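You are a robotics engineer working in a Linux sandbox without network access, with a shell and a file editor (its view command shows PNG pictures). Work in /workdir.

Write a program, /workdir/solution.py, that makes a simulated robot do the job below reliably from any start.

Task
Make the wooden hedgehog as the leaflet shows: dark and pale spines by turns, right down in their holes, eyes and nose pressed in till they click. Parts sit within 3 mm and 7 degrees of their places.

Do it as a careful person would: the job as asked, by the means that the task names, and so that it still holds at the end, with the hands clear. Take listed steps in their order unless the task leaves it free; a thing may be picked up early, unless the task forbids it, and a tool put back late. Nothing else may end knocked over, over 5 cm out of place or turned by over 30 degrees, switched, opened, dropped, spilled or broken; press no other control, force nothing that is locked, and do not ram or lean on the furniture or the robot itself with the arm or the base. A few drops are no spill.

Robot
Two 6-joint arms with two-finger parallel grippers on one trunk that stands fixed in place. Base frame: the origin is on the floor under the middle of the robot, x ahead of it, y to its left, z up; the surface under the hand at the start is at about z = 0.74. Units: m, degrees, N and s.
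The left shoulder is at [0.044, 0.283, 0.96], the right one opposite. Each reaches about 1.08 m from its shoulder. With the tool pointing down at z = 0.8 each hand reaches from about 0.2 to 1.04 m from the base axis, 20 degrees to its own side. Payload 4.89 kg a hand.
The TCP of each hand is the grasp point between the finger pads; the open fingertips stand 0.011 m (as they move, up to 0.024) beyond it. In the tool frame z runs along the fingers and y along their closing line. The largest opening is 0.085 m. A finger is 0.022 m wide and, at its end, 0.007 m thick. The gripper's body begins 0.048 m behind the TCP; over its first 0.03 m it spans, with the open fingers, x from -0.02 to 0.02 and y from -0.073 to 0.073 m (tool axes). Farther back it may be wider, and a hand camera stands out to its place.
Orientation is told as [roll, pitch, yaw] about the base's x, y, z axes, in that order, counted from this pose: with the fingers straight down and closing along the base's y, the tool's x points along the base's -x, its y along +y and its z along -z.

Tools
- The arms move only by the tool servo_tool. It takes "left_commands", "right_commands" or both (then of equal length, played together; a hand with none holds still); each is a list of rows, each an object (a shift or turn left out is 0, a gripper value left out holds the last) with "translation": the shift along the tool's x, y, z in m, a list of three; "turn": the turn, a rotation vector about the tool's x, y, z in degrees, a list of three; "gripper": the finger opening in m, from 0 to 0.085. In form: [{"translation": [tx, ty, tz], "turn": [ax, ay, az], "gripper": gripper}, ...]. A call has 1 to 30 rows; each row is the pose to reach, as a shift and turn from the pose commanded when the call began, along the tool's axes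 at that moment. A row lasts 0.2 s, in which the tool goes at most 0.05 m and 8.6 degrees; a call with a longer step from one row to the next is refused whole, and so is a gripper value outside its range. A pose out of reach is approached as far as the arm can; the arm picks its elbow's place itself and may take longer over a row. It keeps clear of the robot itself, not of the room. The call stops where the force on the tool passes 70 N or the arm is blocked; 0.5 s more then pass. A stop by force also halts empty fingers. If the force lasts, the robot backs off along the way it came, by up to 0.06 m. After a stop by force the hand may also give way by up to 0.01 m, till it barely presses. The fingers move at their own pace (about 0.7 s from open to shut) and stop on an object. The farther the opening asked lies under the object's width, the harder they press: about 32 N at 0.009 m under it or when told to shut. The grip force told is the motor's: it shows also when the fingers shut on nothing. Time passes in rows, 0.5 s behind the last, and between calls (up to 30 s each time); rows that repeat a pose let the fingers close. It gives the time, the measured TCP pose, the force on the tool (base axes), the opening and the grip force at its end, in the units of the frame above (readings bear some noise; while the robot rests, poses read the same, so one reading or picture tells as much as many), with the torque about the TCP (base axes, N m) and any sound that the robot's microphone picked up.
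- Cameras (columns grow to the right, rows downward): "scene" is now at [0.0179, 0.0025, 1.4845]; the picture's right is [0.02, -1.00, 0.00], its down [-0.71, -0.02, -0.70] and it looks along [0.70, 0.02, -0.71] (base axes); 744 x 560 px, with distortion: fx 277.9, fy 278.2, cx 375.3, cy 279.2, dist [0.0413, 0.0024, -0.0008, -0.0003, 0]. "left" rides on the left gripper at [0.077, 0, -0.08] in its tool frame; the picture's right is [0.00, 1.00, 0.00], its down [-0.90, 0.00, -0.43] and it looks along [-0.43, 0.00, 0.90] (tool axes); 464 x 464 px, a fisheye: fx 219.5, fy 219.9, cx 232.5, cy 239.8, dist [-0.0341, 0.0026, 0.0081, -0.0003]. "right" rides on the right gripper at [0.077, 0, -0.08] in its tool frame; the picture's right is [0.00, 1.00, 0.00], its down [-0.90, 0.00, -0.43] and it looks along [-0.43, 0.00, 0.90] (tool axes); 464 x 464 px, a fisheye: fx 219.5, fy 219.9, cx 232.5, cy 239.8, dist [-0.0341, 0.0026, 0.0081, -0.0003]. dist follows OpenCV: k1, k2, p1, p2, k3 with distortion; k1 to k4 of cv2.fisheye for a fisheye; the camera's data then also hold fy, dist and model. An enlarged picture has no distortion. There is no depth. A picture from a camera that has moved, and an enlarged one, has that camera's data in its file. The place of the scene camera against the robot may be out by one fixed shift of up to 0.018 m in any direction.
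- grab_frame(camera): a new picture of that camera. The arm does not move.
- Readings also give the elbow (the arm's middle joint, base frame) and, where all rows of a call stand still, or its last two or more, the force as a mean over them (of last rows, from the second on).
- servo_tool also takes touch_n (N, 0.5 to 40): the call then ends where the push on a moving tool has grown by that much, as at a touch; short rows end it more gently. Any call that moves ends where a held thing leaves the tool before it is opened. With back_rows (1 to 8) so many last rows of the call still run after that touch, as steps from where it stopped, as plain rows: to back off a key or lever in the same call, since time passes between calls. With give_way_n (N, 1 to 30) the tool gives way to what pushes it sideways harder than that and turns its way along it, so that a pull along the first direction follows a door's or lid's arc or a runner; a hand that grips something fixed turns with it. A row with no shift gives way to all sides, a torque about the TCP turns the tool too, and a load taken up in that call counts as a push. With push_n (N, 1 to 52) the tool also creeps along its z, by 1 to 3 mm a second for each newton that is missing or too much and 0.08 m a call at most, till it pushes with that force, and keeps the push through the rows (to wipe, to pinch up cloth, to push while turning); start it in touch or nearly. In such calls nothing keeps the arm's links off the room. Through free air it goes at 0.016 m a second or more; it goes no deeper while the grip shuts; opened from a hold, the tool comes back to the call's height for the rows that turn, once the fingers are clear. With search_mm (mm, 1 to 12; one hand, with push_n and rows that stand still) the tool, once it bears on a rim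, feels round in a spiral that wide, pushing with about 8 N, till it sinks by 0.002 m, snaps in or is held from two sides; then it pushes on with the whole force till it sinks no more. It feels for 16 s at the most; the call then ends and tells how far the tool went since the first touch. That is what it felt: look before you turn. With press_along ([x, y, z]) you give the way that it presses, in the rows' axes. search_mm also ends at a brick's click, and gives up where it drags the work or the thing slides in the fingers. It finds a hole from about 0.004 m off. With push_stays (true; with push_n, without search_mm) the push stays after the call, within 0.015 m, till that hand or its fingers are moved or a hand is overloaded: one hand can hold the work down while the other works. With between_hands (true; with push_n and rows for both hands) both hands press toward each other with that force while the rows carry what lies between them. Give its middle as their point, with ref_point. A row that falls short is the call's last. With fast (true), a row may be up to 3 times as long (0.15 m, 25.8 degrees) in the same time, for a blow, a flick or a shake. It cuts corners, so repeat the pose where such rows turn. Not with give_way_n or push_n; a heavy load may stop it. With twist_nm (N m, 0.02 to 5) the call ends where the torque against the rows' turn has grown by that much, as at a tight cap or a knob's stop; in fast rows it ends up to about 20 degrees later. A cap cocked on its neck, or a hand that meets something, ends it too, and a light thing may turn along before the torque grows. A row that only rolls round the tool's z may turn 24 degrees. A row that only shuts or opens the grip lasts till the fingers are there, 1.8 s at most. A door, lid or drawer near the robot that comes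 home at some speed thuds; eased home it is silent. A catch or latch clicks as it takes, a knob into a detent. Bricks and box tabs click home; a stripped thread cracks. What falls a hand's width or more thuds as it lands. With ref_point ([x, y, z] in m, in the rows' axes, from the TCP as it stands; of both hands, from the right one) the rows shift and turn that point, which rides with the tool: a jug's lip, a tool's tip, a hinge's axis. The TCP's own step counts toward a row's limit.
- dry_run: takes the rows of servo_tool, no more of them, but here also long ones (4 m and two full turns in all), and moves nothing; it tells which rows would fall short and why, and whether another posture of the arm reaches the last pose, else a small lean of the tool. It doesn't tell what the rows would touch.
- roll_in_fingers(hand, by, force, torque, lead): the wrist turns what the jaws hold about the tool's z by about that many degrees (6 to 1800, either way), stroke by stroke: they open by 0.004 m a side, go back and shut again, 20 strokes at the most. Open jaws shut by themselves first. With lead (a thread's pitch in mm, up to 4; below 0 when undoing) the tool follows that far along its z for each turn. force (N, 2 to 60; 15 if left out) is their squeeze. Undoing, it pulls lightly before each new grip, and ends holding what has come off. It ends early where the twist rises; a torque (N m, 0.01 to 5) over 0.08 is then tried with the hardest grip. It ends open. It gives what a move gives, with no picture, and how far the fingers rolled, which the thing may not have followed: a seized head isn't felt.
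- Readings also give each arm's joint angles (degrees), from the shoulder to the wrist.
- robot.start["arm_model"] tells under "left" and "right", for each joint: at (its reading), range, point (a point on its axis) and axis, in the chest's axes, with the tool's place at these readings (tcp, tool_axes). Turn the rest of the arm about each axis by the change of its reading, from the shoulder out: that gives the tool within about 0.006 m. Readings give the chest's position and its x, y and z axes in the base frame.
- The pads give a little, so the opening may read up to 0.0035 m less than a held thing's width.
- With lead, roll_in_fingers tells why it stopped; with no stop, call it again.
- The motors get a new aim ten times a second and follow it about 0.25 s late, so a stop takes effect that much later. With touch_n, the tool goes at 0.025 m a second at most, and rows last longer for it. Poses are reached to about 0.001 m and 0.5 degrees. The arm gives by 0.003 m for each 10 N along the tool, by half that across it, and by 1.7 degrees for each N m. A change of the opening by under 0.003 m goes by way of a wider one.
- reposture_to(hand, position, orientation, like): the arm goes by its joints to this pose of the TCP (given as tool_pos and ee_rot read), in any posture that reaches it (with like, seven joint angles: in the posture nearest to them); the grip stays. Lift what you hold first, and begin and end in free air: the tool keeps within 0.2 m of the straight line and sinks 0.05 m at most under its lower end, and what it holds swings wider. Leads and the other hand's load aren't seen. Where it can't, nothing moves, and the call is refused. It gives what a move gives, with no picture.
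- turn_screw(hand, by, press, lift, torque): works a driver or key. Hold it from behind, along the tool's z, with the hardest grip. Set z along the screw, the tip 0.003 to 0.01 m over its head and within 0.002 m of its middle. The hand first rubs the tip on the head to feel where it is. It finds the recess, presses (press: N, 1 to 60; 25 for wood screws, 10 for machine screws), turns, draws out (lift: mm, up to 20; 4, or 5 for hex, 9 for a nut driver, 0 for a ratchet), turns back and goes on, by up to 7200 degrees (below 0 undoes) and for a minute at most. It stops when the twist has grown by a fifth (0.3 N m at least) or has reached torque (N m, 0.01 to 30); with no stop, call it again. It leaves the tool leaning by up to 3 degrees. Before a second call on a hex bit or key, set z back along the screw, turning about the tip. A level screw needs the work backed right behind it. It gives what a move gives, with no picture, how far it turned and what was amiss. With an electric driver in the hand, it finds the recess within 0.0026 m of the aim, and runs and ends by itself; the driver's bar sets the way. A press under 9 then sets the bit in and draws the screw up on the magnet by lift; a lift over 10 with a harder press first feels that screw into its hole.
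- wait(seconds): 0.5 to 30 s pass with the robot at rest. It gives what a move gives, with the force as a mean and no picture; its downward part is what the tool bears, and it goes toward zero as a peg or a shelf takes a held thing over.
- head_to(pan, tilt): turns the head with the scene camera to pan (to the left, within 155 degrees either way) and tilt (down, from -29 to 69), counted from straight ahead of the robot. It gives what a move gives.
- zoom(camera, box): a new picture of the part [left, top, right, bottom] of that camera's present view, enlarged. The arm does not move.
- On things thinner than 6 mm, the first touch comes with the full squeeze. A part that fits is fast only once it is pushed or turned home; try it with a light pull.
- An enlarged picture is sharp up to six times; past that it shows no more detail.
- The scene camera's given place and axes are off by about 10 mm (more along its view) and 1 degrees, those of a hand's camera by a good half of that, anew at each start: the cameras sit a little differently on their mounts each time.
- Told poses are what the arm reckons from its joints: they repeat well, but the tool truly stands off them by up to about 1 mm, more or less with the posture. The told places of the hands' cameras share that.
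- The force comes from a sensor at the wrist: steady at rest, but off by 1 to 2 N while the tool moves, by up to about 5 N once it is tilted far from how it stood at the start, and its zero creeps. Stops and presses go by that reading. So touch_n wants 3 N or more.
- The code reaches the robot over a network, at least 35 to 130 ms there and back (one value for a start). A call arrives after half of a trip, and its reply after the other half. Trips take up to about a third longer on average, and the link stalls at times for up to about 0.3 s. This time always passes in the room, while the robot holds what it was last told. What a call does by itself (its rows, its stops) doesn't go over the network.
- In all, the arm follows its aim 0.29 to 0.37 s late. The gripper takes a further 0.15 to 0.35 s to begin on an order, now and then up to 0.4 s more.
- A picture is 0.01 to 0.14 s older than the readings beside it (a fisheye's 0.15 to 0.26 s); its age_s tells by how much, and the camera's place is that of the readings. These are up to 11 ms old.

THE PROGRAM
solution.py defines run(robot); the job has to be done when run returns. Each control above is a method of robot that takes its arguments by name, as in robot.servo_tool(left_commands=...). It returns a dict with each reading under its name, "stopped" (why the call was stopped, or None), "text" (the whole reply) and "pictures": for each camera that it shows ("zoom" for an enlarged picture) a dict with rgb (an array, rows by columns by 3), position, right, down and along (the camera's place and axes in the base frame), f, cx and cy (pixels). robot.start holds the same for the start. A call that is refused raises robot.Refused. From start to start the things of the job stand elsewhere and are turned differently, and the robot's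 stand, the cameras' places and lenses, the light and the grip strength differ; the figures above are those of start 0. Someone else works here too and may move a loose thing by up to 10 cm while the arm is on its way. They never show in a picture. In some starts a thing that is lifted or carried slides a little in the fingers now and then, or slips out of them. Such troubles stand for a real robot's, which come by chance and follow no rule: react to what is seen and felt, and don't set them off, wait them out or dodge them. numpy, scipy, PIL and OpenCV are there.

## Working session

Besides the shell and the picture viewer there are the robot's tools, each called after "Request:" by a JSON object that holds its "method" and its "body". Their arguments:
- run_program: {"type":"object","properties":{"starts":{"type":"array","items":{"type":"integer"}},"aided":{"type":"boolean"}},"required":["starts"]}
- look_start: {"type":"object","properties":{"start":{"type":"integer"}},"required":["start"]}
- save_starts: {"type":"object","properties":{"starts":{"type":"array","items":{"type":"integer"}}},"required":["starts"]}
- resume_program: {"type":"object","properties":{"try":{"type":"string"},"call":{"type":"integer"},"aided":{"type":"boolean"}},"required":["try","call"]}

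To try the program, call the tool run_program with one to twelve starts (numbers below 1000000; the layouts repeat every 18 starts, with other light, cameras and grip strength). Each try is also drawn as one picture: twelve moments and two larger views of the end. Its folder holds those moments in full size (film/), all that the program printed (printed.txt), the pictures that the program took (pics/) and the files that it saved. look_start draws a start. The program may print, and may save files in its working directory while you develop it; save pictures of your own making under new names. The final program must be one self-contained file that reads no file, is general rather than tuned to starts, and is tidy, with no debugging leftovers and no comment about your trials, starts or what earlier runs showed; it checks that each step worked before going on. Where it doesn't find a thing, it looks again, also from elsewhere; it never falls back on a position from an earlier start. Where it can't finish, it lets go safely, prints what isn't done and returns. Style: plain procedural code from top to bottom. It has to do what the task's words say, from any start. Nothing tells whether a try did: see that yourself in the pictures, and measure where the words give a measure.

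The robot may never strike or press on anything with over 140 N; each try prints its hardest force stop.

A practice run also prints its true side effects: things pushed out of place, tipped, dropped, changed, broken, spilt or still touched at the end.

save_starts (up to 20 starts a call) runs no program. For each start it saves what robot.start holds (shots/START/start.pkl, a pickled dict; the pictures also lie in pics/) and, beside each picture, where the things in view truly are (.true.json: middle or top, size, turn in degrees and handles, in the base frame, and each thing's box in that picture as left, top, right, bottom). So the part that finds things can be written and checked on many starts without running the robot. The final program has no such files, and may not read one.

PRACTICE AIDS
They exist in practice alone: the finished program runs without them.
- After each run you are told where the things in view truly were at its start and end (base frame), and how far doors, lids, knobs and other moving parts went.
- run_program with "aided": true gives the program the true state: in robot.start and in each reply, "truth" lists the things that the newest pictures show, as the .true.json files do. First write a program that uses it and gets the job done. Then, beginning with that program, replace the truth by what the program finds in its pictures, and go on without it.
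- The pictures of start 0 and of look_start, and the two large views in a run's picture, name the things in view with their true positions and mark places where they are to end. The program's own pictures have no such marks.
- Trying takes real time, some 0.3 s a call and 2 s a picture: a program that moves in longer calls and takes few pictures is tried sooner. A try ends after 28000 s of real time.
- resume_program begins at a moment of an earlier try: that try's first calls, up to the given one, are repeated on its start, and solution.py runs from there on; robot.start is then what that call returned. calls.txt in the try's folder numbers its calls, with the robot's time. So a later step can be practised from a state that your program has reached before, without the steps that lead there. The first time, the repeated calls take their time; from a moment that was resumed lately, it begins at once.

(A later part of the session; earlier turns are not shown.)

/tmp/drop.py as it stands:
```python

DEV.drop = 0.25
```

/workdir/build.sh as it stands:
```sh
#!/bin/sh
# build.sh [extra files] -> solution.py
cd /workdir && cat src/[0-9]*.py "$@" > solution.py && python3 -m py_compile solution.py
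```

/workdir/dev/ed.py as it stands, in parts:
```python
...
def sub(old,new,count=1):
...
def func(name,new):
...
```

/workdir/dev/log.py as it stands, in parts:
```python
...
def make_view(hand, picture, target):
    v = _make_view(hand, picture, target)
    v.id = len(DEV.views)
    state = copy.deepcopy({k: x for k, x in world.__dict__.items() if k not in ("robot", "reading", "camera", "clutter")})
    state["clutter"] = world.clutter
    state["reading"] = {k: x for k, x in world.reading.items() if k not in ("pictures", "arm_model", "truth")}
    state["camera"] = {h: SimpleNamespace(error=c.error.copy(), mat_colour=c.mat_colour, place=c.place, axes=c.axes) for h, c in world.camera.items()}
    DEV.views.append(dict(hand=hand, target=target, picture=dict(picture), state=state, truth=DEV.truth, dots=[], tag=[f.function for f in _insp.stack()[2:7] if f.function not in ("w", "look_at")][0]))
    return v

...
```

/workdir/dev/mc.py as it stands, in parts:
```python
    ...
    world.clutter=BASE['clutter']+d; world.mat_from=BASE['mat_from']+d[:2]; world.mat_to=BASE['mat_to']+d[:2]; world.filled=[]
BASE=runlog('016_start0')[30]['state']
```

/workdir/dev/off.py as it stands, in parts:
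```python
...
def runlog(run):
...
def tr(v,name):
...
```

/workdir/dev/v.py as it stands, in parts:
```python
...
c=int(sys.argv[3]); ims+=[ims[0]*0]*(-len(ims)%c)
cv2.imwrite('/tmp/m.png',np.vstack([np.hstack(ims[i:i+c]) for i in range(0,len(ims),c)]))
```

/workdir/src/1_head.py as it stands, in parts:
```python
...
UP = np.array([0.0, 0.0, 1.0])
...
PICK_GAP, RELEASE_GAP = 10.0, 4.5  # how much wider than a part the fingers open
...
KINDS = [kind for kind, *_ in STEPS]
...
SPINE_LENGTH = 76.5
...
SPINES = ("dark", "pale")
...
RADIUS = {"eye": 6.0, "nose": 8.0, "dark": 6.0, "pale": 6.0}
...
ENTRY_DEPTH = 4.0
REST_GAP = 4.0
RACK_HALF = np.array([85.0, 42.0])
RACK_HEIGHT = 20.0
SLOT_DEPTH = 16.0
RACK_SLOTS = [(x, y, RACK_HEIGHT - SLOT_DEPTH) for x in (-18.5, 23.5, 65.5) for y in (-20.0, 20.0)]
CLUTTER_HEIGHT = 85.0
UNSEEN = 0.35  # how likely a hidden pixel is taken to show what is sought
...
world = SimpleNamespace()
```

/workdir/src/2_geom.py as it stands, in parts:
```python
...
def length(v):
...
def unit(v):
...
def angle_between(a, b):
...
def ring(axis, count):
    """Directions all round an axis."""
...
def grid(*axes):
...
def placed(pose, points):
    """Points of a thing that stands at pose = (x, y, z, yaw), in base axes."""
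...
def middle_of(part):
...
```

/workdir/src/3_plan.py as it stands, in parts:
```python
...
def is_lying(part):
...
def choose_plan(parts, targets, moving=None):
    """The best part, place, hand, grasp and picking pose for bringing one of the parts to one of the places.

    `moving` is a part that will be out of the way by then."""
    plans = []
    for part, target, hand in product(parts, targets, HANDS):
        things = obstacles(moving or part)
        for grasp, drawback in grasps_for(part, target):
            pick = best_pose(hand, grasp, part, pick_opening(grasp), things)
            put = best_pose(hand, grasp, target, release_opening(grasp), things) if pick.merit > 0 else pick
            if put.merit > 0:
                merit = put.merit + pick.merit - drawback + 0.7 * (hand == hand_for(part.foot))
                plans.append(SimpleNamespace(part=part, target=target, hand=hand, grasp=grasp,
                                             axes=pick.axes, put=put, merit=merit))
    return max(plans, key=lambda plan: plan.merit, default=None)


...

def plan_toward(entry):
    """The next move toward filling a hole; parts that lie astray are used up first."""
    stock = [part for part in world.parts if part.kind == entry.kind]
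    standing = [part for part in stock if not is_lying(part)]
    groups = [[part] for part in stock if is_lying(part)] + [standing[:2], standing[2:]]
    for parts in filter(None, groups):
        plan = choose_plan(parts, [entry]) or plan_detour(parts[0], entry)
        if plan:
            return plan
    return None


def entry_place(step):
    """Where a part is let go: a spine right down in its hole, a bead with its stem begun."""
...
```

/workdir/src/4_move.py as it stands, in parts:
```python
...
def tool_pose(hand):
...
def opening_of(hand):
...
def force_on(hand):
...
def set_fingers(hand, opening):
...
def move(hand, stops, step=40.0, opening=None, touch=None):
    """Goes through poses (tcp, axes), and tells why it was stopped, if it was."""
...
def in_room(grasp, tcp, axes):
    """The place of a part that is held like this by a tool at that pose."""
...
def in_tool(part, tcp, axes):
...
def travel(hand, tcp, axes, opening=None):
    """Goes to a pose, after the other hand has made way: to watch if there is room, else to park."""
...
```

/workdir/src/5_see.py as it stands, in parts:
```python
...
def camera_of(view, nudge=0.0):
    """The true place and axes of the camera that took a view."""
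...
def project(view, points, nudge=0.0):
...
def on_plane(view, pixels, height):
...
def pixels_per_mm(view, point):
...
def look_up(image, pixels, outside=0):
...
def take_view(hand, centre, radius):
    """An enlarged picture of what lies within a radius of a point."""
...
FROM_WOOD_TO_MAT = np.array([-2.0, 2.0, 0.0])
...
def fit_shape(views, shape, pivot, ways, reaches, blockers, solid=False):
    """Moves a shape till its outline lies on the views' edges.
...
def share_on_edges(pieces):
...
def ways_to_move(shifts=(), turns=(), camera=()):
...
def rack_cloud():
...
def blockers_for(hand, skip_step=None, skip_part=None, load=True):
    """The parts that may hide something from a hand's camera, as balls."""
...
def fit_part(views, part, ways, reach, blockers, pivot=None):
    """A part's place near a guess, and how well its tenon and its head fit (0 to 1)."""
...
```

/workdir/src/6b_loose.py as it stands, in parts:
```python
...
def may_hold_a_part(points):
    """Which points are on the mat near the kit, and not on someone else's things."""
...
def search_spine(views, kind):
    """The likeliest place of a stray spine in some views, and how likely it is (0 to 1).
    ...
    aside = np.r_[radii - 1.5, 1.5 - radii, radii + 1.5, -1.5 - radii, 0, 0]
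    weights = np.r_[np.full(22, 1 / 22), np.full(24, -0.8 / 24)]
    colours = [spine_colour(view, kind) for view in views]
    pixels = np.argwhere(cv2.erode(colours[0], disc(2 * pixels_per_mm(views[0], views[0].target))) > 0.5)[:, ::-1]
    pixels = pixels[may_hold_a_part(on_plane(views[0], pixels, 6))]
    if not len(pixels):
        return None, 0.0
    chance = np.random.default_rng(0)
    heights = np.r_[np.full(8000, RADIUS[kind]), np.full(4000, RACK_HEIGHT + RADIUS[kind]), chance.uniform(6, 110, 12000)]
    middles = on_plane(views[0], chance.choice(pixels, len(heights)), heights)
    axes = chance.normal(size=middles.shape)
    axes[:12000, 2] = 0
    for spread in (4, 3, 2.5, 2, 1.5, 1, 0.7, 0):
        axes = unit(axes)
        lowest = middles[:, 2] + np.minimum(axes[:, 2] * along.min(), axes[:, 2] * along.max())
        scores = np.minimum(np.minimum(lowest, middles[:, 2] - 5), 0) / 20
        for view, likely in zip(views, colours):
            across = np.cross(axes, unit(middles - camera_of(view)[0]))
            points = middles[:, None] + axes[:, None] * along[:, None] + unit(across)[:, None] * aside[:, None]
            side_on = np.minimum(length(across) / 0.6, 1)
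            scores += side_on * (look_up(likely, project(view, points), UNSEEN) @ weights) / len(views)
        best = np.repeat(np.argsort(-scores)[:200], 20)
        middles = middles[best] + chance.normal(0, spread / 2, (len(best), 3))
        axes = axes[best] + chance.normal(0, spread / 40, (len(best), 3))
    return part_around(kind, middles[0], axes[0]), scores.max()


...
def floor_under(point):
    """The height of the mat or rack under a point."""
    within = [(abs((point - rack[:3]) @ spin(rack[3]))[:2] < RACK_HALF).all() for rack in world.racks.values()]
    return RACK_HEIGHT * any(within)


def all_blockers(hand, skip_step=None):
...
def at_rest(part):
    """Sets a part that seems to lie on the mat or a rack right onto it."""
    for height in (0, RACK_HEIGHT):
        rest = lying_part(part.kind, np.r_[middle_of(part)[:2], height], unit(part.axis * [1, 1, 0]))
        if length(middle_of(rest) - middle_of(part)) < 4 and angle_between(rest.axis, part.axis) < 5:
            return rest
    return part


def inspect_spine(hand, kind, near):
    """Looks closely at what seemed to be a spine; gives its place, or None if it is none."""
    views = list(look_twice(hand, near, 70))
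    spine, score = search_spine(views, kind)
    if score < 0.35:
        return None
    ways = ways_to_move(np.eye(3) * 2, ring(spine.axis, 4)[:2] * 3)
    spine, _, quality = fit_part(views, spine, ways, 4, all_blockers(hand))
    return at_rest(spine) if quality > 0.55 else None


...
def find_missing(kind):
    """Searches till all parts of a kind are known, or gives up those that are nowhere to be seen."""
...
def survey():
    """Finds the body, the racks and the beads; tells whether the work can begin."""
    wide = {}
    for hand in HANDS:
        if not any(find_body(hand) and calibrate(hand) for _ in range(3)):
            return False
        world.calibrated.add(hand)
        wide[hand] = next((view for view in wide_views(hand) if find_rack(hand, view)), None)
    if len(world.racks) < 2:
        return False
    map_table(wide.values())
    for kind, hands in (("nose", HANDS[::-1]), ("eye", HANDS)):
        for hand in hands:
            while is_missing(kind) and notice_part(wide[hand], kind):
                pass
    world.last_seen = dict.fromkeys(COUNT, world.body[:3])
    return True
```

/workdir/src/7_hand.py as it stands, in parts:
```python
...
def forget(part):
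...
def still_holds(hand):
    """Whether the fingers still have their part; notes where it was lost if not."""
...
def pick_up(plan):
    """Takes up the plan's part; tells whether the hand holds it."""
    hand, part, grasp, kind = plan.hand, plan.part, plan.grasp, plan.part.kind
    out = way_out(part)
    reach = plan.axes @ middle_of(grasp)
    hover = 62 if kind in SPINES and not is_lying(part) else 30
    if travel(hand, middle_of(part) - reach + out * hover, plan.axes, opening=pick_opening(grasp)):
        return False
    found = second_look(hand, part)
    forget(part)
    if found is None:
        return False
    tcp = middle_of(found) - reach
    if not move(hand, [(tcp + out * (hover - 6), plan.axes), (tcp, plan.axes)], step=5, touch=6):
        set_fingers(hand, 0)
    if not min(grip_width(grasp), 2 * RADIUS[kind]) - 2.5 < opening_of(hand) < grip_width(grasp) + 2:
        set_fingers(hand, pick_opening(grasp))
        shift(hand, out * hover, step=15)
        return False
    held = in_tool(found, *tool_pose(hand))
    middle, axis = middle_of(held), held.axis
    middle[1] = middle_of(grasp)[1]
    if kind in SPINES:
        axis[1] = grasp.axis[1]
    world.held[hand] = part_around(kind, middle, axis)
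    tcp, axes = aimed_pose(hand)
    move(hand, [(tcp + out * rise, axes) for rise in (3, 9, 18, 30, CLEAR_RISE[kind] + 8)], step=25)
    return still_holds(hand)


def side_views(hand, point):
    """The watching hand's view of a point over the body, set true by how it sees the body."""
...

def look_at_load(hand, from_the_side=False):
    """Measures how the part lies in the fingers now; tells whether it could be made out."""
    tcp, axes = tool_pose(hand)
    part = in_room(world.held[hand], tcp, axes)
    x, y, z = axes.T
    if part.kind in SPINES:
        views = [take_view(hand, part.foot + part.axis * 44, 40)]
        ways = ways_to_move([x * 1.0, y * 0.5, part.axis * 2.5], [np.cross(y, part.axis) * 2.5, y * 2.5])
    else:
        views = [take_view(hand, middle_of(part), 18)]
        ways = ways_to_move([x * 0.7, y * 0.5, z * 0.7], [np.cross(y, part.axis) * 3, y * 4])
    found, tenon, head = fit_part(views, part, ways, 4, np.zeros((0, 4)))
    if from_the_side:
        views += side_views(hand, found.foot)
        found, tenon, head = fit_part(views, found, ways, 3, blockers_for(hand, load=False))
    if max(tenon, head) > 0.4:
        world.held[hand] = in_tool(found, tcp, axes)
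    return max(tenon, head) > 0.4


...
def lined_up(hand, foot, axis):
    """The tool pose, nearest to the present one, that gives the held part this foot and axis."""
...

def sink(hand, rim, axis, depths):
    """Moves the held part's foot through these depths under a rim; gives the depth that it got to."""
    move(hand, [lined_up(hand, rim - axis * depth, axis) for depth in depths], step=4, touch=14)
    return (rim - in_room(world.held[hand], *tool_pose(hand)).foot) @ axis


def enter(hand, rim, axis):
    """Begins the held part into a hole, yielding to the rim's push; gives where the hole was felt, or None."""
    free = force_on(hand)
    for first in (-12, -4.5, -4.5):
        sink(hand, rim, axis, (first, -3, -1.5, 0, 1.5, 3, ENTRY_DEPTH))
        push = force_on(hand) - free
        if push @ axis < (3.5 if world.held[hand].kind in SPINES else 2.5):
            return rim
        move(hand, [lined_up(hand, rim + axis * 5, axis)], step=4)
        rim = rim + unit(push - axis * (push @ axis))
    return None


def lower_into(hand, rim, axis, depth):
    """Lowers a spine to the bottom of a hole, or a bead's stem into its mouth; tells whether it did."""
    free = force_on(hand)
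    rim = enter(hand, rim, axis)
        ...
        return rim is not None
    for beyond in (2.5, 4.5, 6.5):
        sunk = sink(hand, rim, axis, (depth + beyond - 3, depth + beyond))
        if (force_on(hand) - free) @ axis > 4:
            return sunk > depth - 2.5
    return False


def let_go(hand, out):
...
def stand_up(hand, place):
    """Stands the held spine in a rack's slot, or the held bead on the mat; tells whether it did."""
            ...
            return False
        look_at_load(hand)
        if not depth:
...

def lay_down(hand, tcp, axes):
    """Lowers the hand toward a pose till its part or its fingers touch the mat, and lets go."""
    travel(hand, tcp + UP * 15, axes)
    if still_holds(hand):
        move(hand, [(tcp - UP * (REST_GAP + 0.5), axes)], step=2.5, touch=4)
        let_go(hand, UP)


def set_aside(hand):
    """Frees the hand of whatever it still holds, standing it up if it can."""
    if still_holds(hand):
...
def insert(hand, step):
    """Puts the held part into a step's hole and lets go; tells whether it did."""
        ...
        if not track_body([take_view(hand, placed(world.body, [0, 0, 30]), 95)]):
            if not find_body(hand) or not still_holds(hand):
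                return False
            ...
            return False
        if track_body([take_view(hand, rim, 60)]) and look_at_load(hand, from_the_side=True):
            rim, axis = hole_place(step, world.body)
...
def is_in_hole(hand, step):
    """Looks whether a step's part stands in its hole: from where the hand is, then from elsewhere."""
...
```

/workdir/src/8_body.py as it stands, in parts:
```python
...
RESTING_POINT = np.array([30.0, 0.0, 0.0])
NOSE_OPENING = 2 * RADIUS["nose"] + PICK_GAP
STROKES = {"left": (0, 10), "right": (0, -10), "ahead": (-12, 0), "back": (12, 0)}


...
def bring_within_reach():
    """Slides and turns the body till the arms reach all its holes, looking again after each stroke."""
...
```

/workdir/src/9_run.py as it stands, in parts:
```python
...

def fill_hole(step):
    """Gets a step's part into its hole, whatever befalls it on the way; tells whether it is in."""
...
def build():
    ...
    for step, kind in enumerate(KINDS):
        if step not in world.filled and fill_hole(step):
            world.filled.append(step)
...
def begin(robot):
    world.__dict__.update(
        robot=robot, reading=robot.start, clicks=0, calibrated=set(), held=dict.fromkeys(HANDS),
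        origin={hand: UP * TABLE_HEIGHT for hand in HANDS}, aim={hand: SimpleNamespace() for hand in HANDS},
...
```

```bash
cd /workdir && cat > /tmp/e.py <<'EOF'
exec(open('/workdir/dev/ed.py').read())
sub('''    heights = np.r_[np.full(8000, RADIUS[kind]), np.full(4000, RACK_HEIGHT + RADIUS[kind]), chance.uniform(6, 110, 12000)]
    middles = on_plane(views[0], chance.choice(pixels, len(heights)), heights)
    axes = chance.normal(size=middles.shape)
    axes[:12000, 2] = 0
''','''    lying, upright, anyhow = chance.choice([0, 0, RACK_HEIGHT], 12000), chance.uniform(0, 100, 3000), chance.uniform(0, 100, 12000)
    heights = np.r_[lying, upright, anyhow] + RADIUS[kind]
    middles = on_plane(views[0], chance.choice(pixels, len(heights)), heights)
    axes = chance.normal(size=middles.shape)
    axes[:len(lying), 2] = 0
    axes[len(lying):-len(anyhow)] = UP
''')
sub('''        scores = np.minimum(np.minimum(lowest, middles[:, 2] - 5), 0) / 20
        for view, likely in zip(views, colours):
            across = np.cross(axes, unit(middles - camera_of(view)[0]))
            points = middles[:, None] + axes[:, None] * along[:, None] + unit(across)[:, None] * aside[:, None]
            side_on = np.minimum(length(across) / 0.6, 1)
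            scores += side_on * (look_up(likely, project(view, points), UNSEEN) @ weights) / len(views)
''','''        match, side_on = 0.0, 0.0
        for view, likely in zip(views, colours):
            across = np.cross(axes, unit(middles - camera_of(view)[0]))
            points = middles[:, None] + axes[:, None] * along[:, None] + unit(across)[:, None] * aside[:, None]
            match += look_up(likely, project(view, points), UNSEEN) @ weights / len(views)
            side_on += length(across) * len(views) / 0.6
        scores = match * np.minimum(side_on, 1) + np.minimum(np.minimum(lowest + 3, middles[:, 2] - 5), 0) / 20
''')
EOF
python3 /tmp/e.py; cat > /tmp/t.py <<'EOF'
exec(open('/workdir/dev/off.py').read())
import re
for run in ['020_start16','020_start3','020_start12']:
    L=runlog(run)
    for i,z in enumerate(L):
        if z['tag']=='find_rack':
            v=view(run,i); rk=[r for r in L[-1]['state']['racks'].values() if length(r[:2]-v.target[:2])<30][0]
            out=[]
            for h in (16,18,20):
                RACK_HEIGHT=h
                m,p=fit_shape([v],[(placed(rk,rack_cloud()),FROM_WOOD_TO_MAT)],rk[:3],ways_to_move(np.diag([1,1,3]),[UP*1]),(3,2,1),blockers_for(v.hand)); out.append('%d: dz %.1f q %.2f'%(h,m[2],share_on_edges(p)))
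            print(run,rk,out)
    RACK_HEIGHT=18
    n=0
    for a,b,k in re.findall(r'search_spine \(v(\d+),v(\d+)\) (\w+)',open('runs/%s/log.txt'%run).read()):
        if run=='020_start16' and 275<int(a)<440: continue
        vs=[view(run,int(a)),view(run,int(b))]
        s,sc=search_spine(vs,k)
        if s is None: print(run,a,None); continue
        s,_,q=fit_part(vs,s,ways_to_move(np.eye(3) * 2, ring(s.axis, 4)[:2] * 3),4,all_blockers(vs[0].hand))
        c=s.foot+s.axis*38.25; T=tr(vs[0],{'dark':'walnut','pale':'maple'}[k]); t=min(T,key=lambda t:length(t[:3]-c)) if T else np.zeros(5)
        print(run,a,k,'%.2f %.2f'%(sc,q),middle_of(s).round(),'err %.1f'%length(c-t[:3]),'tilt %.0f/%.0f'%(angle_between(s.axis,UP),t[4]),may_hold_a_part(middle_of(s)))
EOF
python3 /tmp/t.py
```

```text
020_start16 [808.29 175.43   0.     0.15] ['16: dz 3.5 q 0.97', '18: dz 1.5 q 0.97', '20: dz -0.4 q 0.97']
020_start16 [ 808.62 -194.72    0.     -0.28] ['16: dz 3.5 q 0.95', '18: dz 1.5 q 0.96', '20: dz -0.4 q 0.96']
020_start16 85 dark 0.65 0.83 [790. 156.  31.] err 1.0 tilt 1/0 True
020_start16 88 dark 0.72 0.96 [790. 156.  32.] err 0.7 tilt 0/0 True
020_start16 91 dark 0.50 0.91 [790. 156.  31.] err 1.2 tilt 0/0 True
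020_start16 94 dark 0.48 0.95 [790. 156.  33.] err 1.4 tilt 0/0 True
020_start16 97 dark 0.73 0.96 [790. 156.  32.] err 0.7 tilt 0/0 True
020_start16 100 dark 0.65 0.96 [789. 156.  32.] err 1.2 tilt 0/0 True
020_start16 103 dark 0.75 0.97 [790. 156.  31.] err 1.5 tilt 0/0 True
020_start16 112 dark 0.62 0.92 [790. 155.  29.] err 2.8 tilt 1/0 True
020_start16 115 dark 0.65 0.84 [791. 157.  34.] err 3.4 tilt 0/0 True
020_start16 119 dark 0.85 0.96 [790. 156.  32.] err 0.6 tilt 0/0 True
020_start16 140 pale 0.84 0.93 [ 771. -108.   28.] err 0.7 tilt 0/0 True
020_start16 145 pale 0.84 0.97 [ 771. -108.   27.] err 1.0 tilt 1/0 True
020_start16 148 pale 0.88 0.94 [ 771. -108.   28.] err 0.4 tilt 1/0 True
020_start16 151 pale 0.83 0.97 [ 771. -108.   28.] err 0.4 tilt 1/0 True
020_start16 154 pale 0.85 0.96 [ 771. -108.   28.] err 0.2 tilt 1/0 True
020_start16 157 pale 0.85 0.97 [ 771. -108.   28.] err 0.5 tilt 1/0 True
020_start16 160 pale 0.84 0.96 [ 771. -108.   28.] err 0.3 tilt 1/0 True
020_start16 169 pale 0.85 0.97 [ 771. -108.   28.] err 0.5 tilt 1/0 True
020_start16 177 pale 0.85 0.97 [ 771. -108.   28.] err 0.6 tilt 0/0 True
020_start16 181 pale 0.87 0.97 [ 771. -108.   28.] err 0.2 tilt 1/0 True
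020_start16 184 pale 0.88 0.97 [ 771. -108.   28.] err 0.5 tilt 1/0 True
020_start16 187 pale 0.88 0.97 [ 771. -108.   28.] err 0.4 tilt 1/0 True
020_start16 190 pale 0.86 0.97 [ 771. -108.   28.] err 0.2 tilt 1/0 True
020_start16 193 pale 0.85 0.97 [ 771. -108.   28.] err 0.5 tilt 1/0 True
020_start16 196 pale 0.83 0.97 [ 771. -108.   28.] err 0.7 tilt 0/0 True
020_start16 205 pale 0.87 0.95 [ 770. -108.   28.] err 0.9 tilt 1/0 True
020_start16 209 pale 0.88 0.97 [ 771. -108.   29.] err 1.3 tilt 0/0 True
020_start16 213 pale 0.40 0.49 [ 764. -377.   31.] err 177.2 tilt 10/0 False
020_start16 260 pale 0.98 0.97 [ 784. -158.   23.] err 1.3 tilt 90/90 True
020_start16 268 pale 0.95 0.97 [765. -78.   5.] err 1.2 tilt 90/90 True
020_start16 273 pale 0.91 0.98 [765. -78.   6.] err 0.8 tilt 90/90 True
020_start16 443 pale 0.96 0.98 [ 689. -269.    5.] err 0.9 tilt 90/90 True
020_start3 [759.21 125.3    0.     0.1 ] ['16: dz 4.2 q 0.96', '18: dz 2.3 q 0.96', '20: dz 0.3 q 0.96']
020_start3 [ 758.16 -245.27    0.     -0.04] ['16: dz 3.4 q 0.94', '18: dz 1.4 q 0.94', '20: dz -0.4 q 0.95']
020_start3 88 dark 0.91 0.98 [706. 155.  23.] err 1.6 tilt 90/90 True
020_start3 93 dark 0.91 0.89 [751.  89.  23.] err 1.4 tilt 90/90 True
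020_start3 98 dark 0.92 0.96 [632.  92.   6.] err 0.8 tilt 90/90 True
020_start3 157 pale 0.45 0.56 [ 709. -434.   59.] err 201.9 tilt 165/0 False
020_start3 210 dark 0.53 0.59 [ 773. -357.   59.] err 349.6 tilt 7/22 True
020_start3 251 pale 0.45 0.52 [ 709. -434.   60.] err 419.5 tilt 165/20 False
020_start3 270 pale 0.45 0.92 [714. -11.  67.] err 2.0 tilt 20/20 True
020_start3 288 pale 0.49 0.60 [ 705. -439.   69.] err 424.3 tilt 25/20 False
020_start12 [759.09 175.64   0.     0.6 ] ['16: dz 4.2 q 0.96', '18: dz 2.2 q 0.96', '20: dz 0.2 q 0.96']
020_start12 [ 759.19 -195.5     0.      0.12] ['16: dz 3.2 q 0.95', '18: dz 1.3 q 0.94', '20: dz -0.6 q 0.95']
020_start12 70 dark 0.94 0.92 [749.  80.   3.] err 3.3 tilt 89/90 True
020_start12 75 dark 0.89 0.96 [658.  88.   6.] err 0.5 tilt 90/90 True
020_start12 87 dark 0.92 0.91 [800. 107.   6.] err 3.5 tilt 90/90 True
020_start12 92 dark 0.92 0.98 [658. -90.   6.] err 1.1 tilt 90/90 True
020_start12 156 pale 0.87 0.96 [702.  58.  56.] err 2.3 tilt 33/34 True
```

```bash
cd /workdir && cat > /tmp/e.py <<'EOF'
exec(open('/workdir/dev/ed.py').read())
sub('''RACK_HEIGHT = 20.0
SLOT_DEPTH = 16.0
RACK_SLOTS = [(x, y, RACK_HEIGHT - SLOT_DEPTH)''','''RACK_HEIGHT = 20.0
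RACK_BED = 18.0  # what is put on a rack bears at this height
SLOT_DEPTH = 14.0
RACK_SLOTS = [(x, y, RACK_BED - SLOT_DEPTH)''')
sub('''    lying, upright, anyhow = chance.choice([0, 0, RACK_HEIGHT], 12000), chance.uniform(0, 100, 3000), chance.uniform(0, 100, 12000)
''','''    lying = chance.choice([0, 0, RACK_BED], 12000)
    upright, anyhow = chance.uniform(0, 100, 3000), chance.uniform(0, 100, 12000)
''')
sub('return RACK_HEIGHT * any(within)','return RACK_BED * any(within)')
sub('for height in (0, RACK_HEIGHT):','for height in (0, RACK_BED):')
sub('return at_rest(spine) if quality > 0.55 else None','return at_rest(spine) if quality > 0.7 and may_hold_a_part(middle_of(spine)) else None')
func('look_at_load','''
def look_at_load(hand):
    """Measures how the part lies in the fingers now; tells whether it could be made out."""
    tcp, axes = tool_pose(hand)
    part = in_room(world.held[hand], tcp, axes)
    x, y, z = axes.T
    if part.kind in SPINES:
        views = [take_view(hand, part.foot + part.axis * SPINE_LENGTH / 2, 42)]
        ways = ways_to_move([x * 1.0, y * 0.5, part.axis * 2.5], [np.cross(y, part.axis) * 2.5, y * 2.5])
    else:
        views = [take_view(hand, middle_of(part), 18)]
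        ways = ways_to_move([x * 0.7, y * 0.5, z * 0.7], [np.cross(y, part.axis) * 3, y * 4])
    part, _, _ = fit_part(views, part, ways, 4, np.zeros((0, 4)))
    part, tenon, head = fit_part(views + side_views(hand, part.foot), part, ways, 3, blockers_for(hand, load=False))
    if max(tenon, head) > 0.4:
        world.held[hand] = in_tool(part, tcp, axes)
    return max(tenon, head) > 0.4
''')
sub('look_at_load(hand, from_the_side=True)','look_at_load(hand)')
func('sink','''
def sink(hand, rim, axis, depths):
    """Moves the held part's foot through these depths under a rim; tells whether it struck something."""
    return move(hand, [lined_up(hand, rim - axis * depth, axis) for depth in depths], step=4, touch=14)
''')
func('enter','''
def enter(hand, rim, axis):
    """Begins the held part into a hole, yielding to the rim's push; gives where the hole was felt, or None."""
    free = force_on(hand)
    for first in (-12, -4.5, -4.5):
        struck = sink(hand, rim, axis, (first, -3, -1.5, 0, 1.5, 3, ENTRY_DEPTH))
        push = force_on(hand) - free
        if not still_holds(hand):
            break
        if not struck and push @ axis < (3.5 if world.held[hand].kind in SPINES else 2.5):
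            return rim
        move(hand, [lined_up(hand, rim + axis * 5, axis)], step=4)
        rim = rim + unit(push - axis * (push @ axis))
    return None
''')
sub('''        sunk = sink(hand, rim, axis, (depth + beyond - 3, depth + beyond))
        if (force_on(hand) - free) @ axis > 4:
            return sunk > depth - 2.5
''','''        if sink(hand, rim, axis, (depth + beyond - 3, depth + beyond)) or (force_on(hand) - free) @ axis > 4:
            return (rim - in_room(world.held[hand], *tool_pose(hand)).foot) @ axis > depth - 2.5
''')
sub('''    return max(plans, key=lambda plan: plan.merit, default=None)''','''    return max(plans, key=lambda plan: plan.merit + world.chance.normal(0, 1.5 * world.setbacks), default=None)''')
sub('''    `moving` is a part that will be out of the way by then."""''','''    `moving` is a part that will be out of the way by then. After setbacks, other plans get a chance."""''')
func('fill_hole','''
def carry_out(plan, step, entry):
    """Makes one planned move; tells whether the part got to where it should."""
    if not pick_up(plan):
        return False
    if plan.target is entry:
        done = insert(plan.hand, step) and is_in_hole(plan.hand, step)
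    elif is_lying(plan.target):
        done = lay_down(plan.hand, plan.put.tcp, plan.put.axes)
    else:
        done = stand_up(plan.hand, plan.target)
    set_aside(plan.hand)
    return done


def fill_hole(step):
    """Gets a step's part into its hole, whatever befalls it on the way; tells whether it is in."""
    kind = KINDS[step]
    world.setbacks = 0
    for _ in range(10):
        find_missing(kind)
        if kind in SPINES:
            bring_within_reach()
        entry = entry_place(step)
        stock = [part for part in world.parts if part.kind == kind]
        if stock and length(middle_of(stock[0]) - middle_of(entry)) < 5:
            forget(stock[0])
            return True
        plan = plan_toward(stock, entry)
        if plan and carry_out(plan, step, entry):
            if plan.target is entry:
                return True
        elif not plan and (not stock or world.setbacks > 1):
            return False
        else:
            world.setbacks += 1
            if not plan:
                forget(stock[0])
    return False
''')
sub('''def plan_toward(entry):
    """The next move toward filling a hole; parts that lie astray are used up first."""
    stock = [part for part in world.parts if part.kind == entry.kind]
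''','''def plan_toward(stock, entry):
    """The next move toward filling a hole; parts that lie astray are used up first."""
''')
func('lay_down','''
def lay_down(hand, tcp, axes):
    """Lowers the hand till its part or its fingers touch the mat, and lets go; tells whether it did."""
    travel(hand, tcp + UP * 15, axes)
    if not still_holds(hand):
        return False
    move(hand, [(tcp - UP * (REST_GAP + 0.5), axes)], step=2.5, touch=4)
    let_go(hand, UP)
    return True
''')
sub('''robot=robot, reading=robot.start, clicks=0, calibrated''','''robot=robot, reading=robot.start, chance=np.random.default_rng(0), setbacks=0, clicks=0, calibrated''')
sub('''        set_fingers(hand, 0)
        if abs(opening_of(hand) - 2 * RADIUS["nose"]) < 2.5:''','''        set_fingers(hand, NOSE_GRIP)
        if abs(opening_of(hand) - 2 * RADIUS["nose"]) < 2:''')
sub('''NOSE_OPENING = 2 * RADIUS["nose"] + PICK_GAP
''','''NOSE_OPENING = 2 * RADIUS["nose"] + PICK_GAP
NOSE_GRIP = 2 * RADIUS["nose"] - 4
''')
sub('''if k not in ("robot", "reading", "camera", "clutter")''','''if k not in ("robot", "reading", "camera", "clutter", "chance")''')
EOF
python3 /tmp/e.py; ./build.sh && python3 - <<'EOF'
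import cv2,glob,pickle,numpy as np
exec(open('/workdir/dev/off.py').read())
print(sorted(glob.glob('/workdir/runs/00[2-4]*/pics/*zoom*'))[:20])
print(sorted(glob.glob('/workdir/pics/*'))[:20])
EOF
```

```text
['/workdir/runs/002_start0/pics/001_zoom.json', '/workdir/runs/002_start0/pics/001_zoom.png', '/workdir/runs/002_start0/pics/002_zoom.json', '/workdir/runs/002_start0/pics/002_zoom.png', '/workdir/runs/002_start0/pics/003_zoom.json', '/workdir/runs/002_start0/pics/003_zoom.png', '/workdir/runs/002_start0/pics/004_zoom.json', '/workdir/runs/002_start0/pics/004_zoom.png', '/workdir/runs/002_start0/pics/005_zoom.json', '/workdir/runs/002_start0/pics/005_zoom.png', '/workdir/runs/002_start0/pics/006_zoom.json', '/workdir/runs/002_start0/pics/006_zoom.png', '/workdir/runs/002_start0/pics/007_zoom.json', '/workdir/runs/002_start0/pics/007_zoom.png', '/workdir/runs/002_start0/pics/008_zoom.json', '/workdir/runs/002_start0/pics/008_zoom.png', '/workdir/runs/002_start0/pics/009_zoom.json', '/workdir/runs/002_start0/pics/009_zoom.png', '/workdir/runs/003_start12/pics/003_zoom.json', '/workdir/runs/003_start12/pics/003_zoom.png']
[]
```

```bash
cd /workdir && cat > /tmp/e.py <<'EOF'
exec(open('/workdir/dev/ed.py').read())
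func('fill_hole','''
def fill_hole(step):
    """Gets a step's part into its hole, whatever befalls it on the way; tells whether it is in."""
    kind = KINDS[step]
    world.setbacks = 0
    for _ in range(8):
        find_missing(kind)
        if kind in SPINES:
            bring_within_reach()
        entry = entry_place(step)
        stock = [part for part in world.parts if part.kind == kind]
        if stock and length(middle_of(stock[0]) - middle_of(entry)) < 5:
            forget(stock[0])
            return True
        plan = plan_toward(stock, entry)
        if plan is None:
            for part in filter(is_lying, stock):
                forget(part)
            return False
        if not carry_out(plan, step, entry):
            world.setbacks += 1
        elif plan.target is entry:
            return True
    return False
''')
sub('if step not in world.filled and fill_hole(step):','if step not in world.filled and (fill_hole(step) or fill_hole(step)):')
EOF
python3 /tmp/e.py; ./build.sh; cat > /tmp/t.py <<'EOF'
exec(open('/workdir/dev/off.py').read())
ims=[]
for run in ['016_start0','020_start3','018_start4','018_start6','016_start7','019_start10','020_start12','018_start13','016_start14','020_start16','016_start17','015_start8']:
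    L=runlog(run); racks=L[-1]['state']['racks']; racks=list(racks.values()) if isinstance(racks,dict) else racks
    c=np.mean(racks,axis=0)[:3]
    pts=c+grid(np.arange(330,90,-.7),np.arange(220,-220,-.7),[0]); sh=(len(np.arange(330,90,-.7)),-1,2)
    best=None
    for i,z in enumerate(L[:40]):
        if z['tag'] not in('wide_views','find_body','calibrate','find_rack'): continue
        v=view(run,i); px=project(v,pts[::97]); s=(look_up(v.clear,px)>0).mean()*pixels_per_mm(v,pts.mean(0))**.3
        if best is None or s>best[0]: best=(s,i)
    v=view(run,best[1]); im=cv2.remap(L[best[1]]['picture']['rgb'][:,:,::-1].copy(),project(v,pts).reshape(sh).astype(np.float32),None,cv2.INTER_CUBIC)
    cv2.putText(im,run,(2,14),0,.5,(0,255,255),1); ims.append(im)
cv2.imwrite('/tmp/m.png',np.vstack([np.hstack(ims[i:i+3]) for i in range(0,12,3)]))
EOF
python3 /tmp/t.py
```

```text
(no output)
```

View /tmp/m.png

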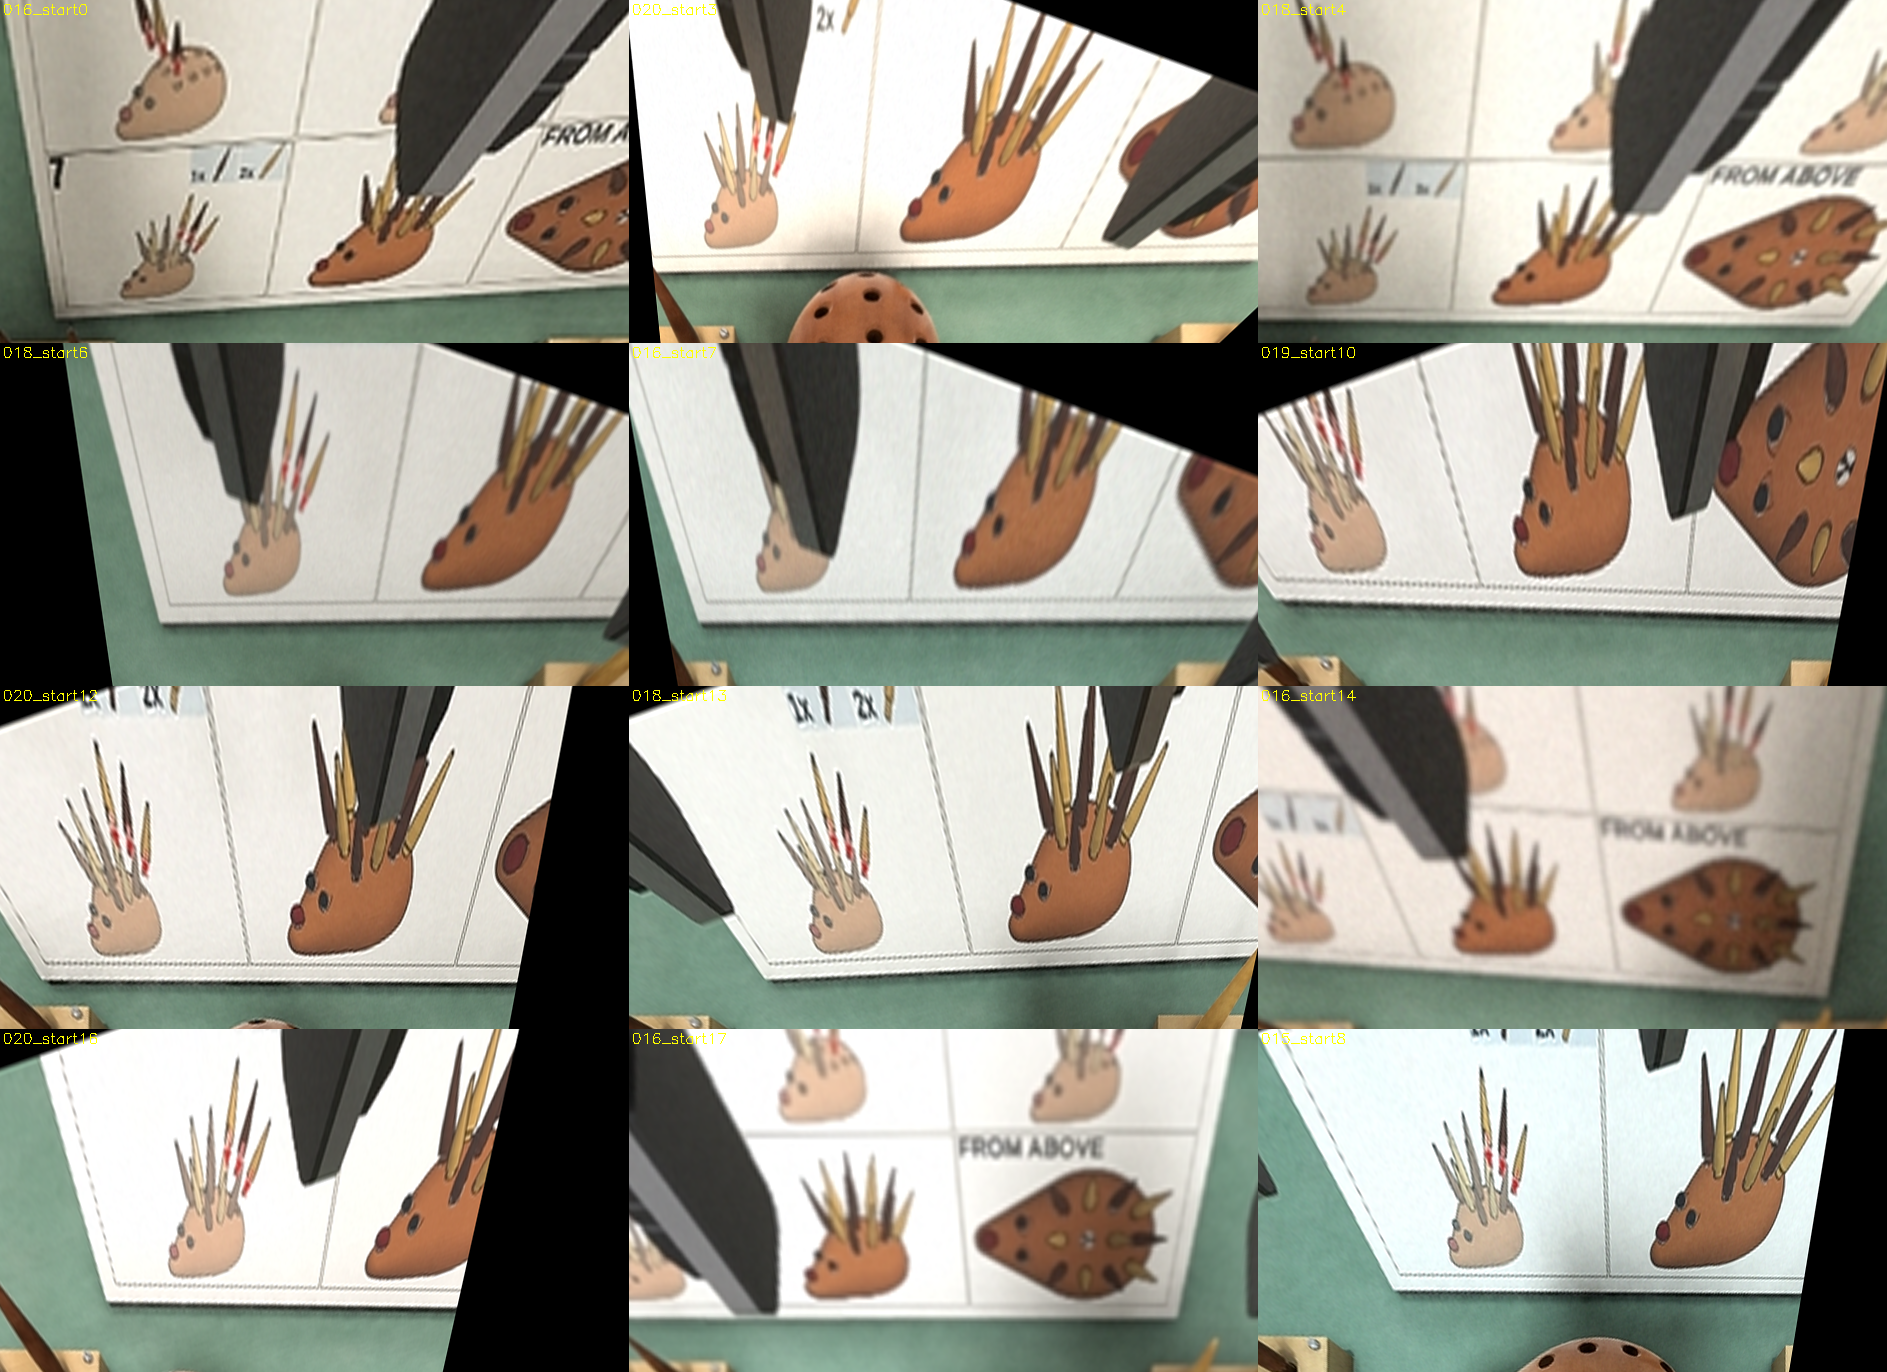

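```bash
cd /workdir && ./build.sh dev/log.py /tmp/drop.py
```

```text
(no output)
```

Request:
{"method": "run_program", "body": {"starts": [1,2,5,15], "aided": true}}

```text
start 1: the program ran to its end; ended at 1374 s after 751 calls; force stops 0; side effects: wj eye1 on the floor; picture: runs/021_start1/film.png
truly, at the start (base frame, m): hedgehog body middle [0.812, 0.041, 0.77], turned -85.0 degrees; walnut spine middle [0.79, 0.245, 0.782], turned -90.0 degrees; maple spine middle [0.79, -0.125, 0.782], turned -90.0 degrees; walnut spine middle [0.79, 0.205, 0.782], turned -90.0 degrees; maple spine middle [0.79, -0.165, 0.782], turned -90.0 degrees; walnut spine middle [0.832, 0.245, 0.782], turned -90.0 degrees; maple spine middle [0.832, -0.125, 0.782], turned -90.0 degrees; walnut spine middle [0.832, 0.205, 0.782], turned -90.0 degrees; maple spine middle [0.832, -0.165, 0.782], turned -90.0 degrees; walnut spine middle [0.874, 0.245, 0.782], turned -90.0 degrees; maple spine middle [0.874, -0.125, 0.782], turned -90.0 degrees; walnut spine middle [0.874, 0.205, 0.782], turned -90.0 degrees; maple spine middle [0.874, -0.165, 0.782], turned -90.0 degrees; glass eye middle [0.704, 0.267, 0.75], turned 161.0 degrees; glass eye middle [0.672, 0.257, 0.75], turned 156.0 degrees; glass nose middle [0.689, -0.044, 0.752], turned -6.0 degrees
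truly, at the end (base frame, m): hedgehog body middle [0.817, -0.061, 0.77], turned 157.0 degrees; walnut spine middle [0.836, -0.037, 0.813], turned -126.0 degrees; maple spine middle [0.784, -0.084, 0.815], turned -97.0 degrees; walnut spine middle [0.812, -0.09, 0.813], turned -84.0 degrees; maple spine middle [0.825, -0.064, 0.819], turned -131.0 degrees; walnut spine middle [0.798, -0.052, 0.823], turned -66.0 degrees; maple spine middle [0.761, -0.007, 0.802], turned 55.0 degrees; walnut spine middle [0.759, -0.071, 0.812], turned -64.0 degrees; maple spine middle [0.811, -0.021, 0.815], turned -82.0 degrees; walnut spine middle [0.785, -0.012, 0.812], turned -114.0 degrees; maple spine middle [0.739, -0.056, 0.802], turned -75.0 degrees; walnut spine middle [0.747, -0.031, 0.807], turned -100.0 degrees; maple spine middle [0.77, -0.041, 0.819], turned -171.0 degrees; glass eye middle [0.848, -0.087, 0.777], turned -59.0 degrees; glass nose middle [0.88, -0.088, 0.769], turned 155.0 degrees; olive bowl middle [0.747, -0.334, 0.78], turned -98.0 degrees
Not done: step 2 (eye) is not in its hole
END filled 14 views 302 robot 1374s real 1689s

start 2: the program ran to its end; ended at 1439 s after 747 calls; force stops 0; side effects: wj spine9 on the floor; picture: runs/021_start2/film.png
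truly, at the start (base frame, m): hedgehog body middle [0.721, -0.044, 0.77], turned 66.0 degrees; walnut spine middle [0.74, 0.145, 0.782], turned -90.0 degrees; maple spine middle [0.74, -0.225, 0.782], turned -90.0 degrees; walnut spine middle [0.74, 0.105, 0.782], turned -90.0 degrees; maple spine middle [0.74, -0.265, 0.782], turned -90.0 degrees; walnut spine middle [0.782, 0.145, 0.782], turned -90.0 degrees; maple spine middle [0.782, -0.225, 0.782], turned -90.0 degrees; walnut spine middle [0.782, 0.105, 0.782], turned -90.0 degrees; maple spine middle [0.782, -0.265, 0.782], turned -90.0 degrees; walnut spine middle [0.824, 0.145, 0.782], turned -90.0 degrees; maple spine middle [0.824, -0.225, 0.782], turned -90.0 degrees; walnut spine middle [0.824, 0.105, 0.782], turned -90.0 degrees; maple spine middle [0.824, -0.265, 0.782], turned -90.0 degrees; glass eye middle [0.654, 0.209, 0.75], turned -105.0 degrees; glass eye middle [0.646, 0.087, 0.75], turned -21.0 degrees; glass nose middle [0.617, -0.168, 0.752], turned 43.0 degrees
truly, at the end (base frame, m): hedgehog body middle [0.74, 0.007, 0.77], turned 169.0 degrees; walnut spine middle [0.766, 0.048, 0.746], turned -130.0 degrees; maple spine middle [0.712, -0.022, 0.815], turned -82.0 degrees; walnut spine middle [0.741, -0.023, 0.813], turned -73.0 degrees; maple spine middle [0.749, 0.005, 0.819], turned -116.0 degrees; walnut spine middle [0.753, 0.034, 0.813], turned -114.0 degrees; maple spine middle [0.69, 0.017, 0.819], turned -110.0 degrees; walnut spine middle [0.719, 0.011, 0.823], turned -114.0 degrees; maple spine middle [0.726, 0.045, 0.815], turned -168.0 degrees; walnut spine middle [0.685, -0.015, 0.812], turned -32.0 degrees; maple spine middle [0.365, -0.078, 0.006], turned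 -65.0 degrees; walnut spine middle [0.698, 0.049, 0.812], turned -119.0 degrees; maple spine middle [0.663, -0.004, 0.802], turned -153.0 degrees; glass eye middle [0.775, -0.013, 0.777], turned 55.0 degrees; glass eye middle [0.78, 0.012, 0.777], turned 5.0 degrees; glass nose middle [0.807, -0.007, 0.769], turned -155.0 degrees
Not done: step 13 (dark) is not in its hole; step 15 (pale) is not in its hole
END filled 13 views 295 robot 1439s real 1910s

start 5: the program ran to its end; ended at 1000 s after 548 calls; force stops 0; side effects: none; picture: runs/021_start5/film.png
truly, at the start (base frame, m): hedgehog body middle [0.757, 0.055, 0.77], turned 88.0 degrees; walnut spine middle [0.79, 0.245, 0.782], turned -90.0 degrees; maple spine middle [0.79, -0.125, 0.782], turned -90.0 degrees; walnut spine middle [0.79, 0.205, 0.782], turned -90.0 degrees; maple spine middle [0.79, -0.165, 0.782], turned -90.0 degrees; walnut spine middle [0.832, 0.245, 0.782], turned -90.0 degrees; maple spine middle [0.832, -0.125, 0.782], turned -90.0 degrees; walnut spine middle [0.832, 0.205, 0.782], turned -90.0 degrees; maple spine middle [0.832, -0.165, 0.782], turned -90.0 degrees; walnut spine middle [0.874, 0.245, 0.782], turned -90.0 degrees; maple spine middle [0.874, -0.125, 0.782], turned -90.0 degrees; walnut spine middle [0.874, 0.205, 0.782], turned -90.0 degrees; maple spine middle [0.874, -0.165, 0.782], turned -90.0 degrees; glass nose middle [0.697, -0.127, 0.752], turned -97.0 degrees; bog oak bowl middle [0.742, -0.264, 0.78], turned -94.0 degrees; olive bowl middle [0.747, -0.334, 0.78], turned -98.0 degrees
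truly, at the end (base frame, m): hedgehog body middle [0.72, 0.047, 0.77], turned 148.0 degrees; walnut spine middle [0.711, 0.018, 0.813], turned -139.0 degrees; maple spine middle [0.727, 0.042, 0.819], turned -108.0 degrees; walnut spine middle [0.742, 0.068, 0.813], turned -167.0 degrees; maple spine middle [0.72, 0.088, 0.815], turned -106.0 degrees; walnut spine middle [0.702, 0.058, 0.823], turned -77.0 degrees; maple spine middle [0.677, 0.075, 0.819], turned -137.0 degrees; walnut spine middle [0.661, 0.046, 0.812], turned -77.0 degrees; maple spine middle [0.684, 0.029, 0.815], turned -106.0 degrees; walnut spine middle [0.655, 0.087, 0.807], turned -162.0 degrees; maple spine middle [0.672, 0.108, 0.802], turned 3.0 degrees; walnut spine middle [0.695, 0.101, 0.812], turned 41.0 degrees; maple spine middle [0.644, 0.063, 0.802], turned -126.0 degrees; glass eye middle [0.746, 0.016, 0.777], turned -51.0 degrees; glass eye middle [0.759, 0.037, 0.777], turned 170.0 degrees; glass nose middle [0.778, 0.011, 0.769], turned 50.0 degrees
The hedgehog is built.
END filled 15 views 195 robot 1000s real 1337s

start 15: the program ran to its end; ended at 1672 s after 908 calls; force stops 0; side effects: none; picture: runs/021_start15/film.png
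truly, at the start (base frame, m): hedgehog body middle [0.741, 0.053, 0.77], turned 26.0 degrees; walnut spine middle [0.74, 0.195, 0.782], turned -90.0 degrees; maple spine middle [0.74, -0.175, 0.782], turned -90.0 degrees; walnut spine middle [0.74, 0.155, 0.782], turned -90.0 degrees; maple spine middle [0.74, -0.215, 0.782], turned -90.0 degrees; walnut spine middle [0.782, 0.195, 0.782], turned -90.0 degrees; maple spine middle [0.782, -0.175, 0.782], turned -90.0 degrees; walnut spine middle [0.782, 0.155, 0.782], turned -90.0 degrees; maple spine middle [0.782, -0.215, 0.782], turned -90.0 degrees; walnut spine middle [0.824, 0.195, 0.782], turned -90.0 degrees; maple spine middle [0.824, -0.175, 0.782], turned -90.0 degrees; walnut spine middle [0.824, 0.155, 0.782], turned -90.0 degrees; maple spine middle [0.824, -0.215, 0.782], turned -90.0 degrees; glass eye middle [0.651, 0.207, 0.75], turned -42.0 degrees; glass eye middle [0.606, 0.224, 0.75], turned -41.0 degrees; glass nose middle [0.63, -0.237, 0.752], turned 164.0 degrees
truly, at the end (base frame, m): hedgehog body middle [0.745, 0.048, 0.77], turned 33.0 degrees; walnut spine middle [0.723, 0.069, 0.813], turned -89.0 degrees; maple spine middle [0.743, 0.088, 0.815], turned -33.0 degrees; walnut spine middle [0.754, 0.02, 0.813], turned -129.0 degrees; maple spine middle [0.738, 0.044, 0.819], turned -115.0 degrees; walnut spine middle [0.762, 0.06, 0.823], turned -21.0 degrees; maple spine middle [0.787, 0.076, 0.819], turned -25.0 degrees; walnut spine middle [0.808, 0.09, 0.807], turned -29.0 degrees; maple spine middle [0.781, 0.031, 0.815], turned -133.0 degrees; walnut spine middle [0.803, 0.048, 0.812], turned -79.0 degrees; maple spine middle [0.758, 0.123, 0.746], turned 99.0 degrees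; walnut spine middle [0.767, 0.102, 0.812], turned 28.0 degrees; maple spine middle [0.791, 0.111, 0.802], turned -162.0 degrees; glass eye middle [0.719, 0.017, 0.777], turned 39.0 degrees; glass eye middle [0.706, 0.038, 0.777], turned -14.0 degrees; glass nose middle [0.687, 0.011, 0.769], turned -127.0 degrees
Not done: step 15 (pale) is not in its hole
END filled 14 views 352 robot 1672s real 2171s
```

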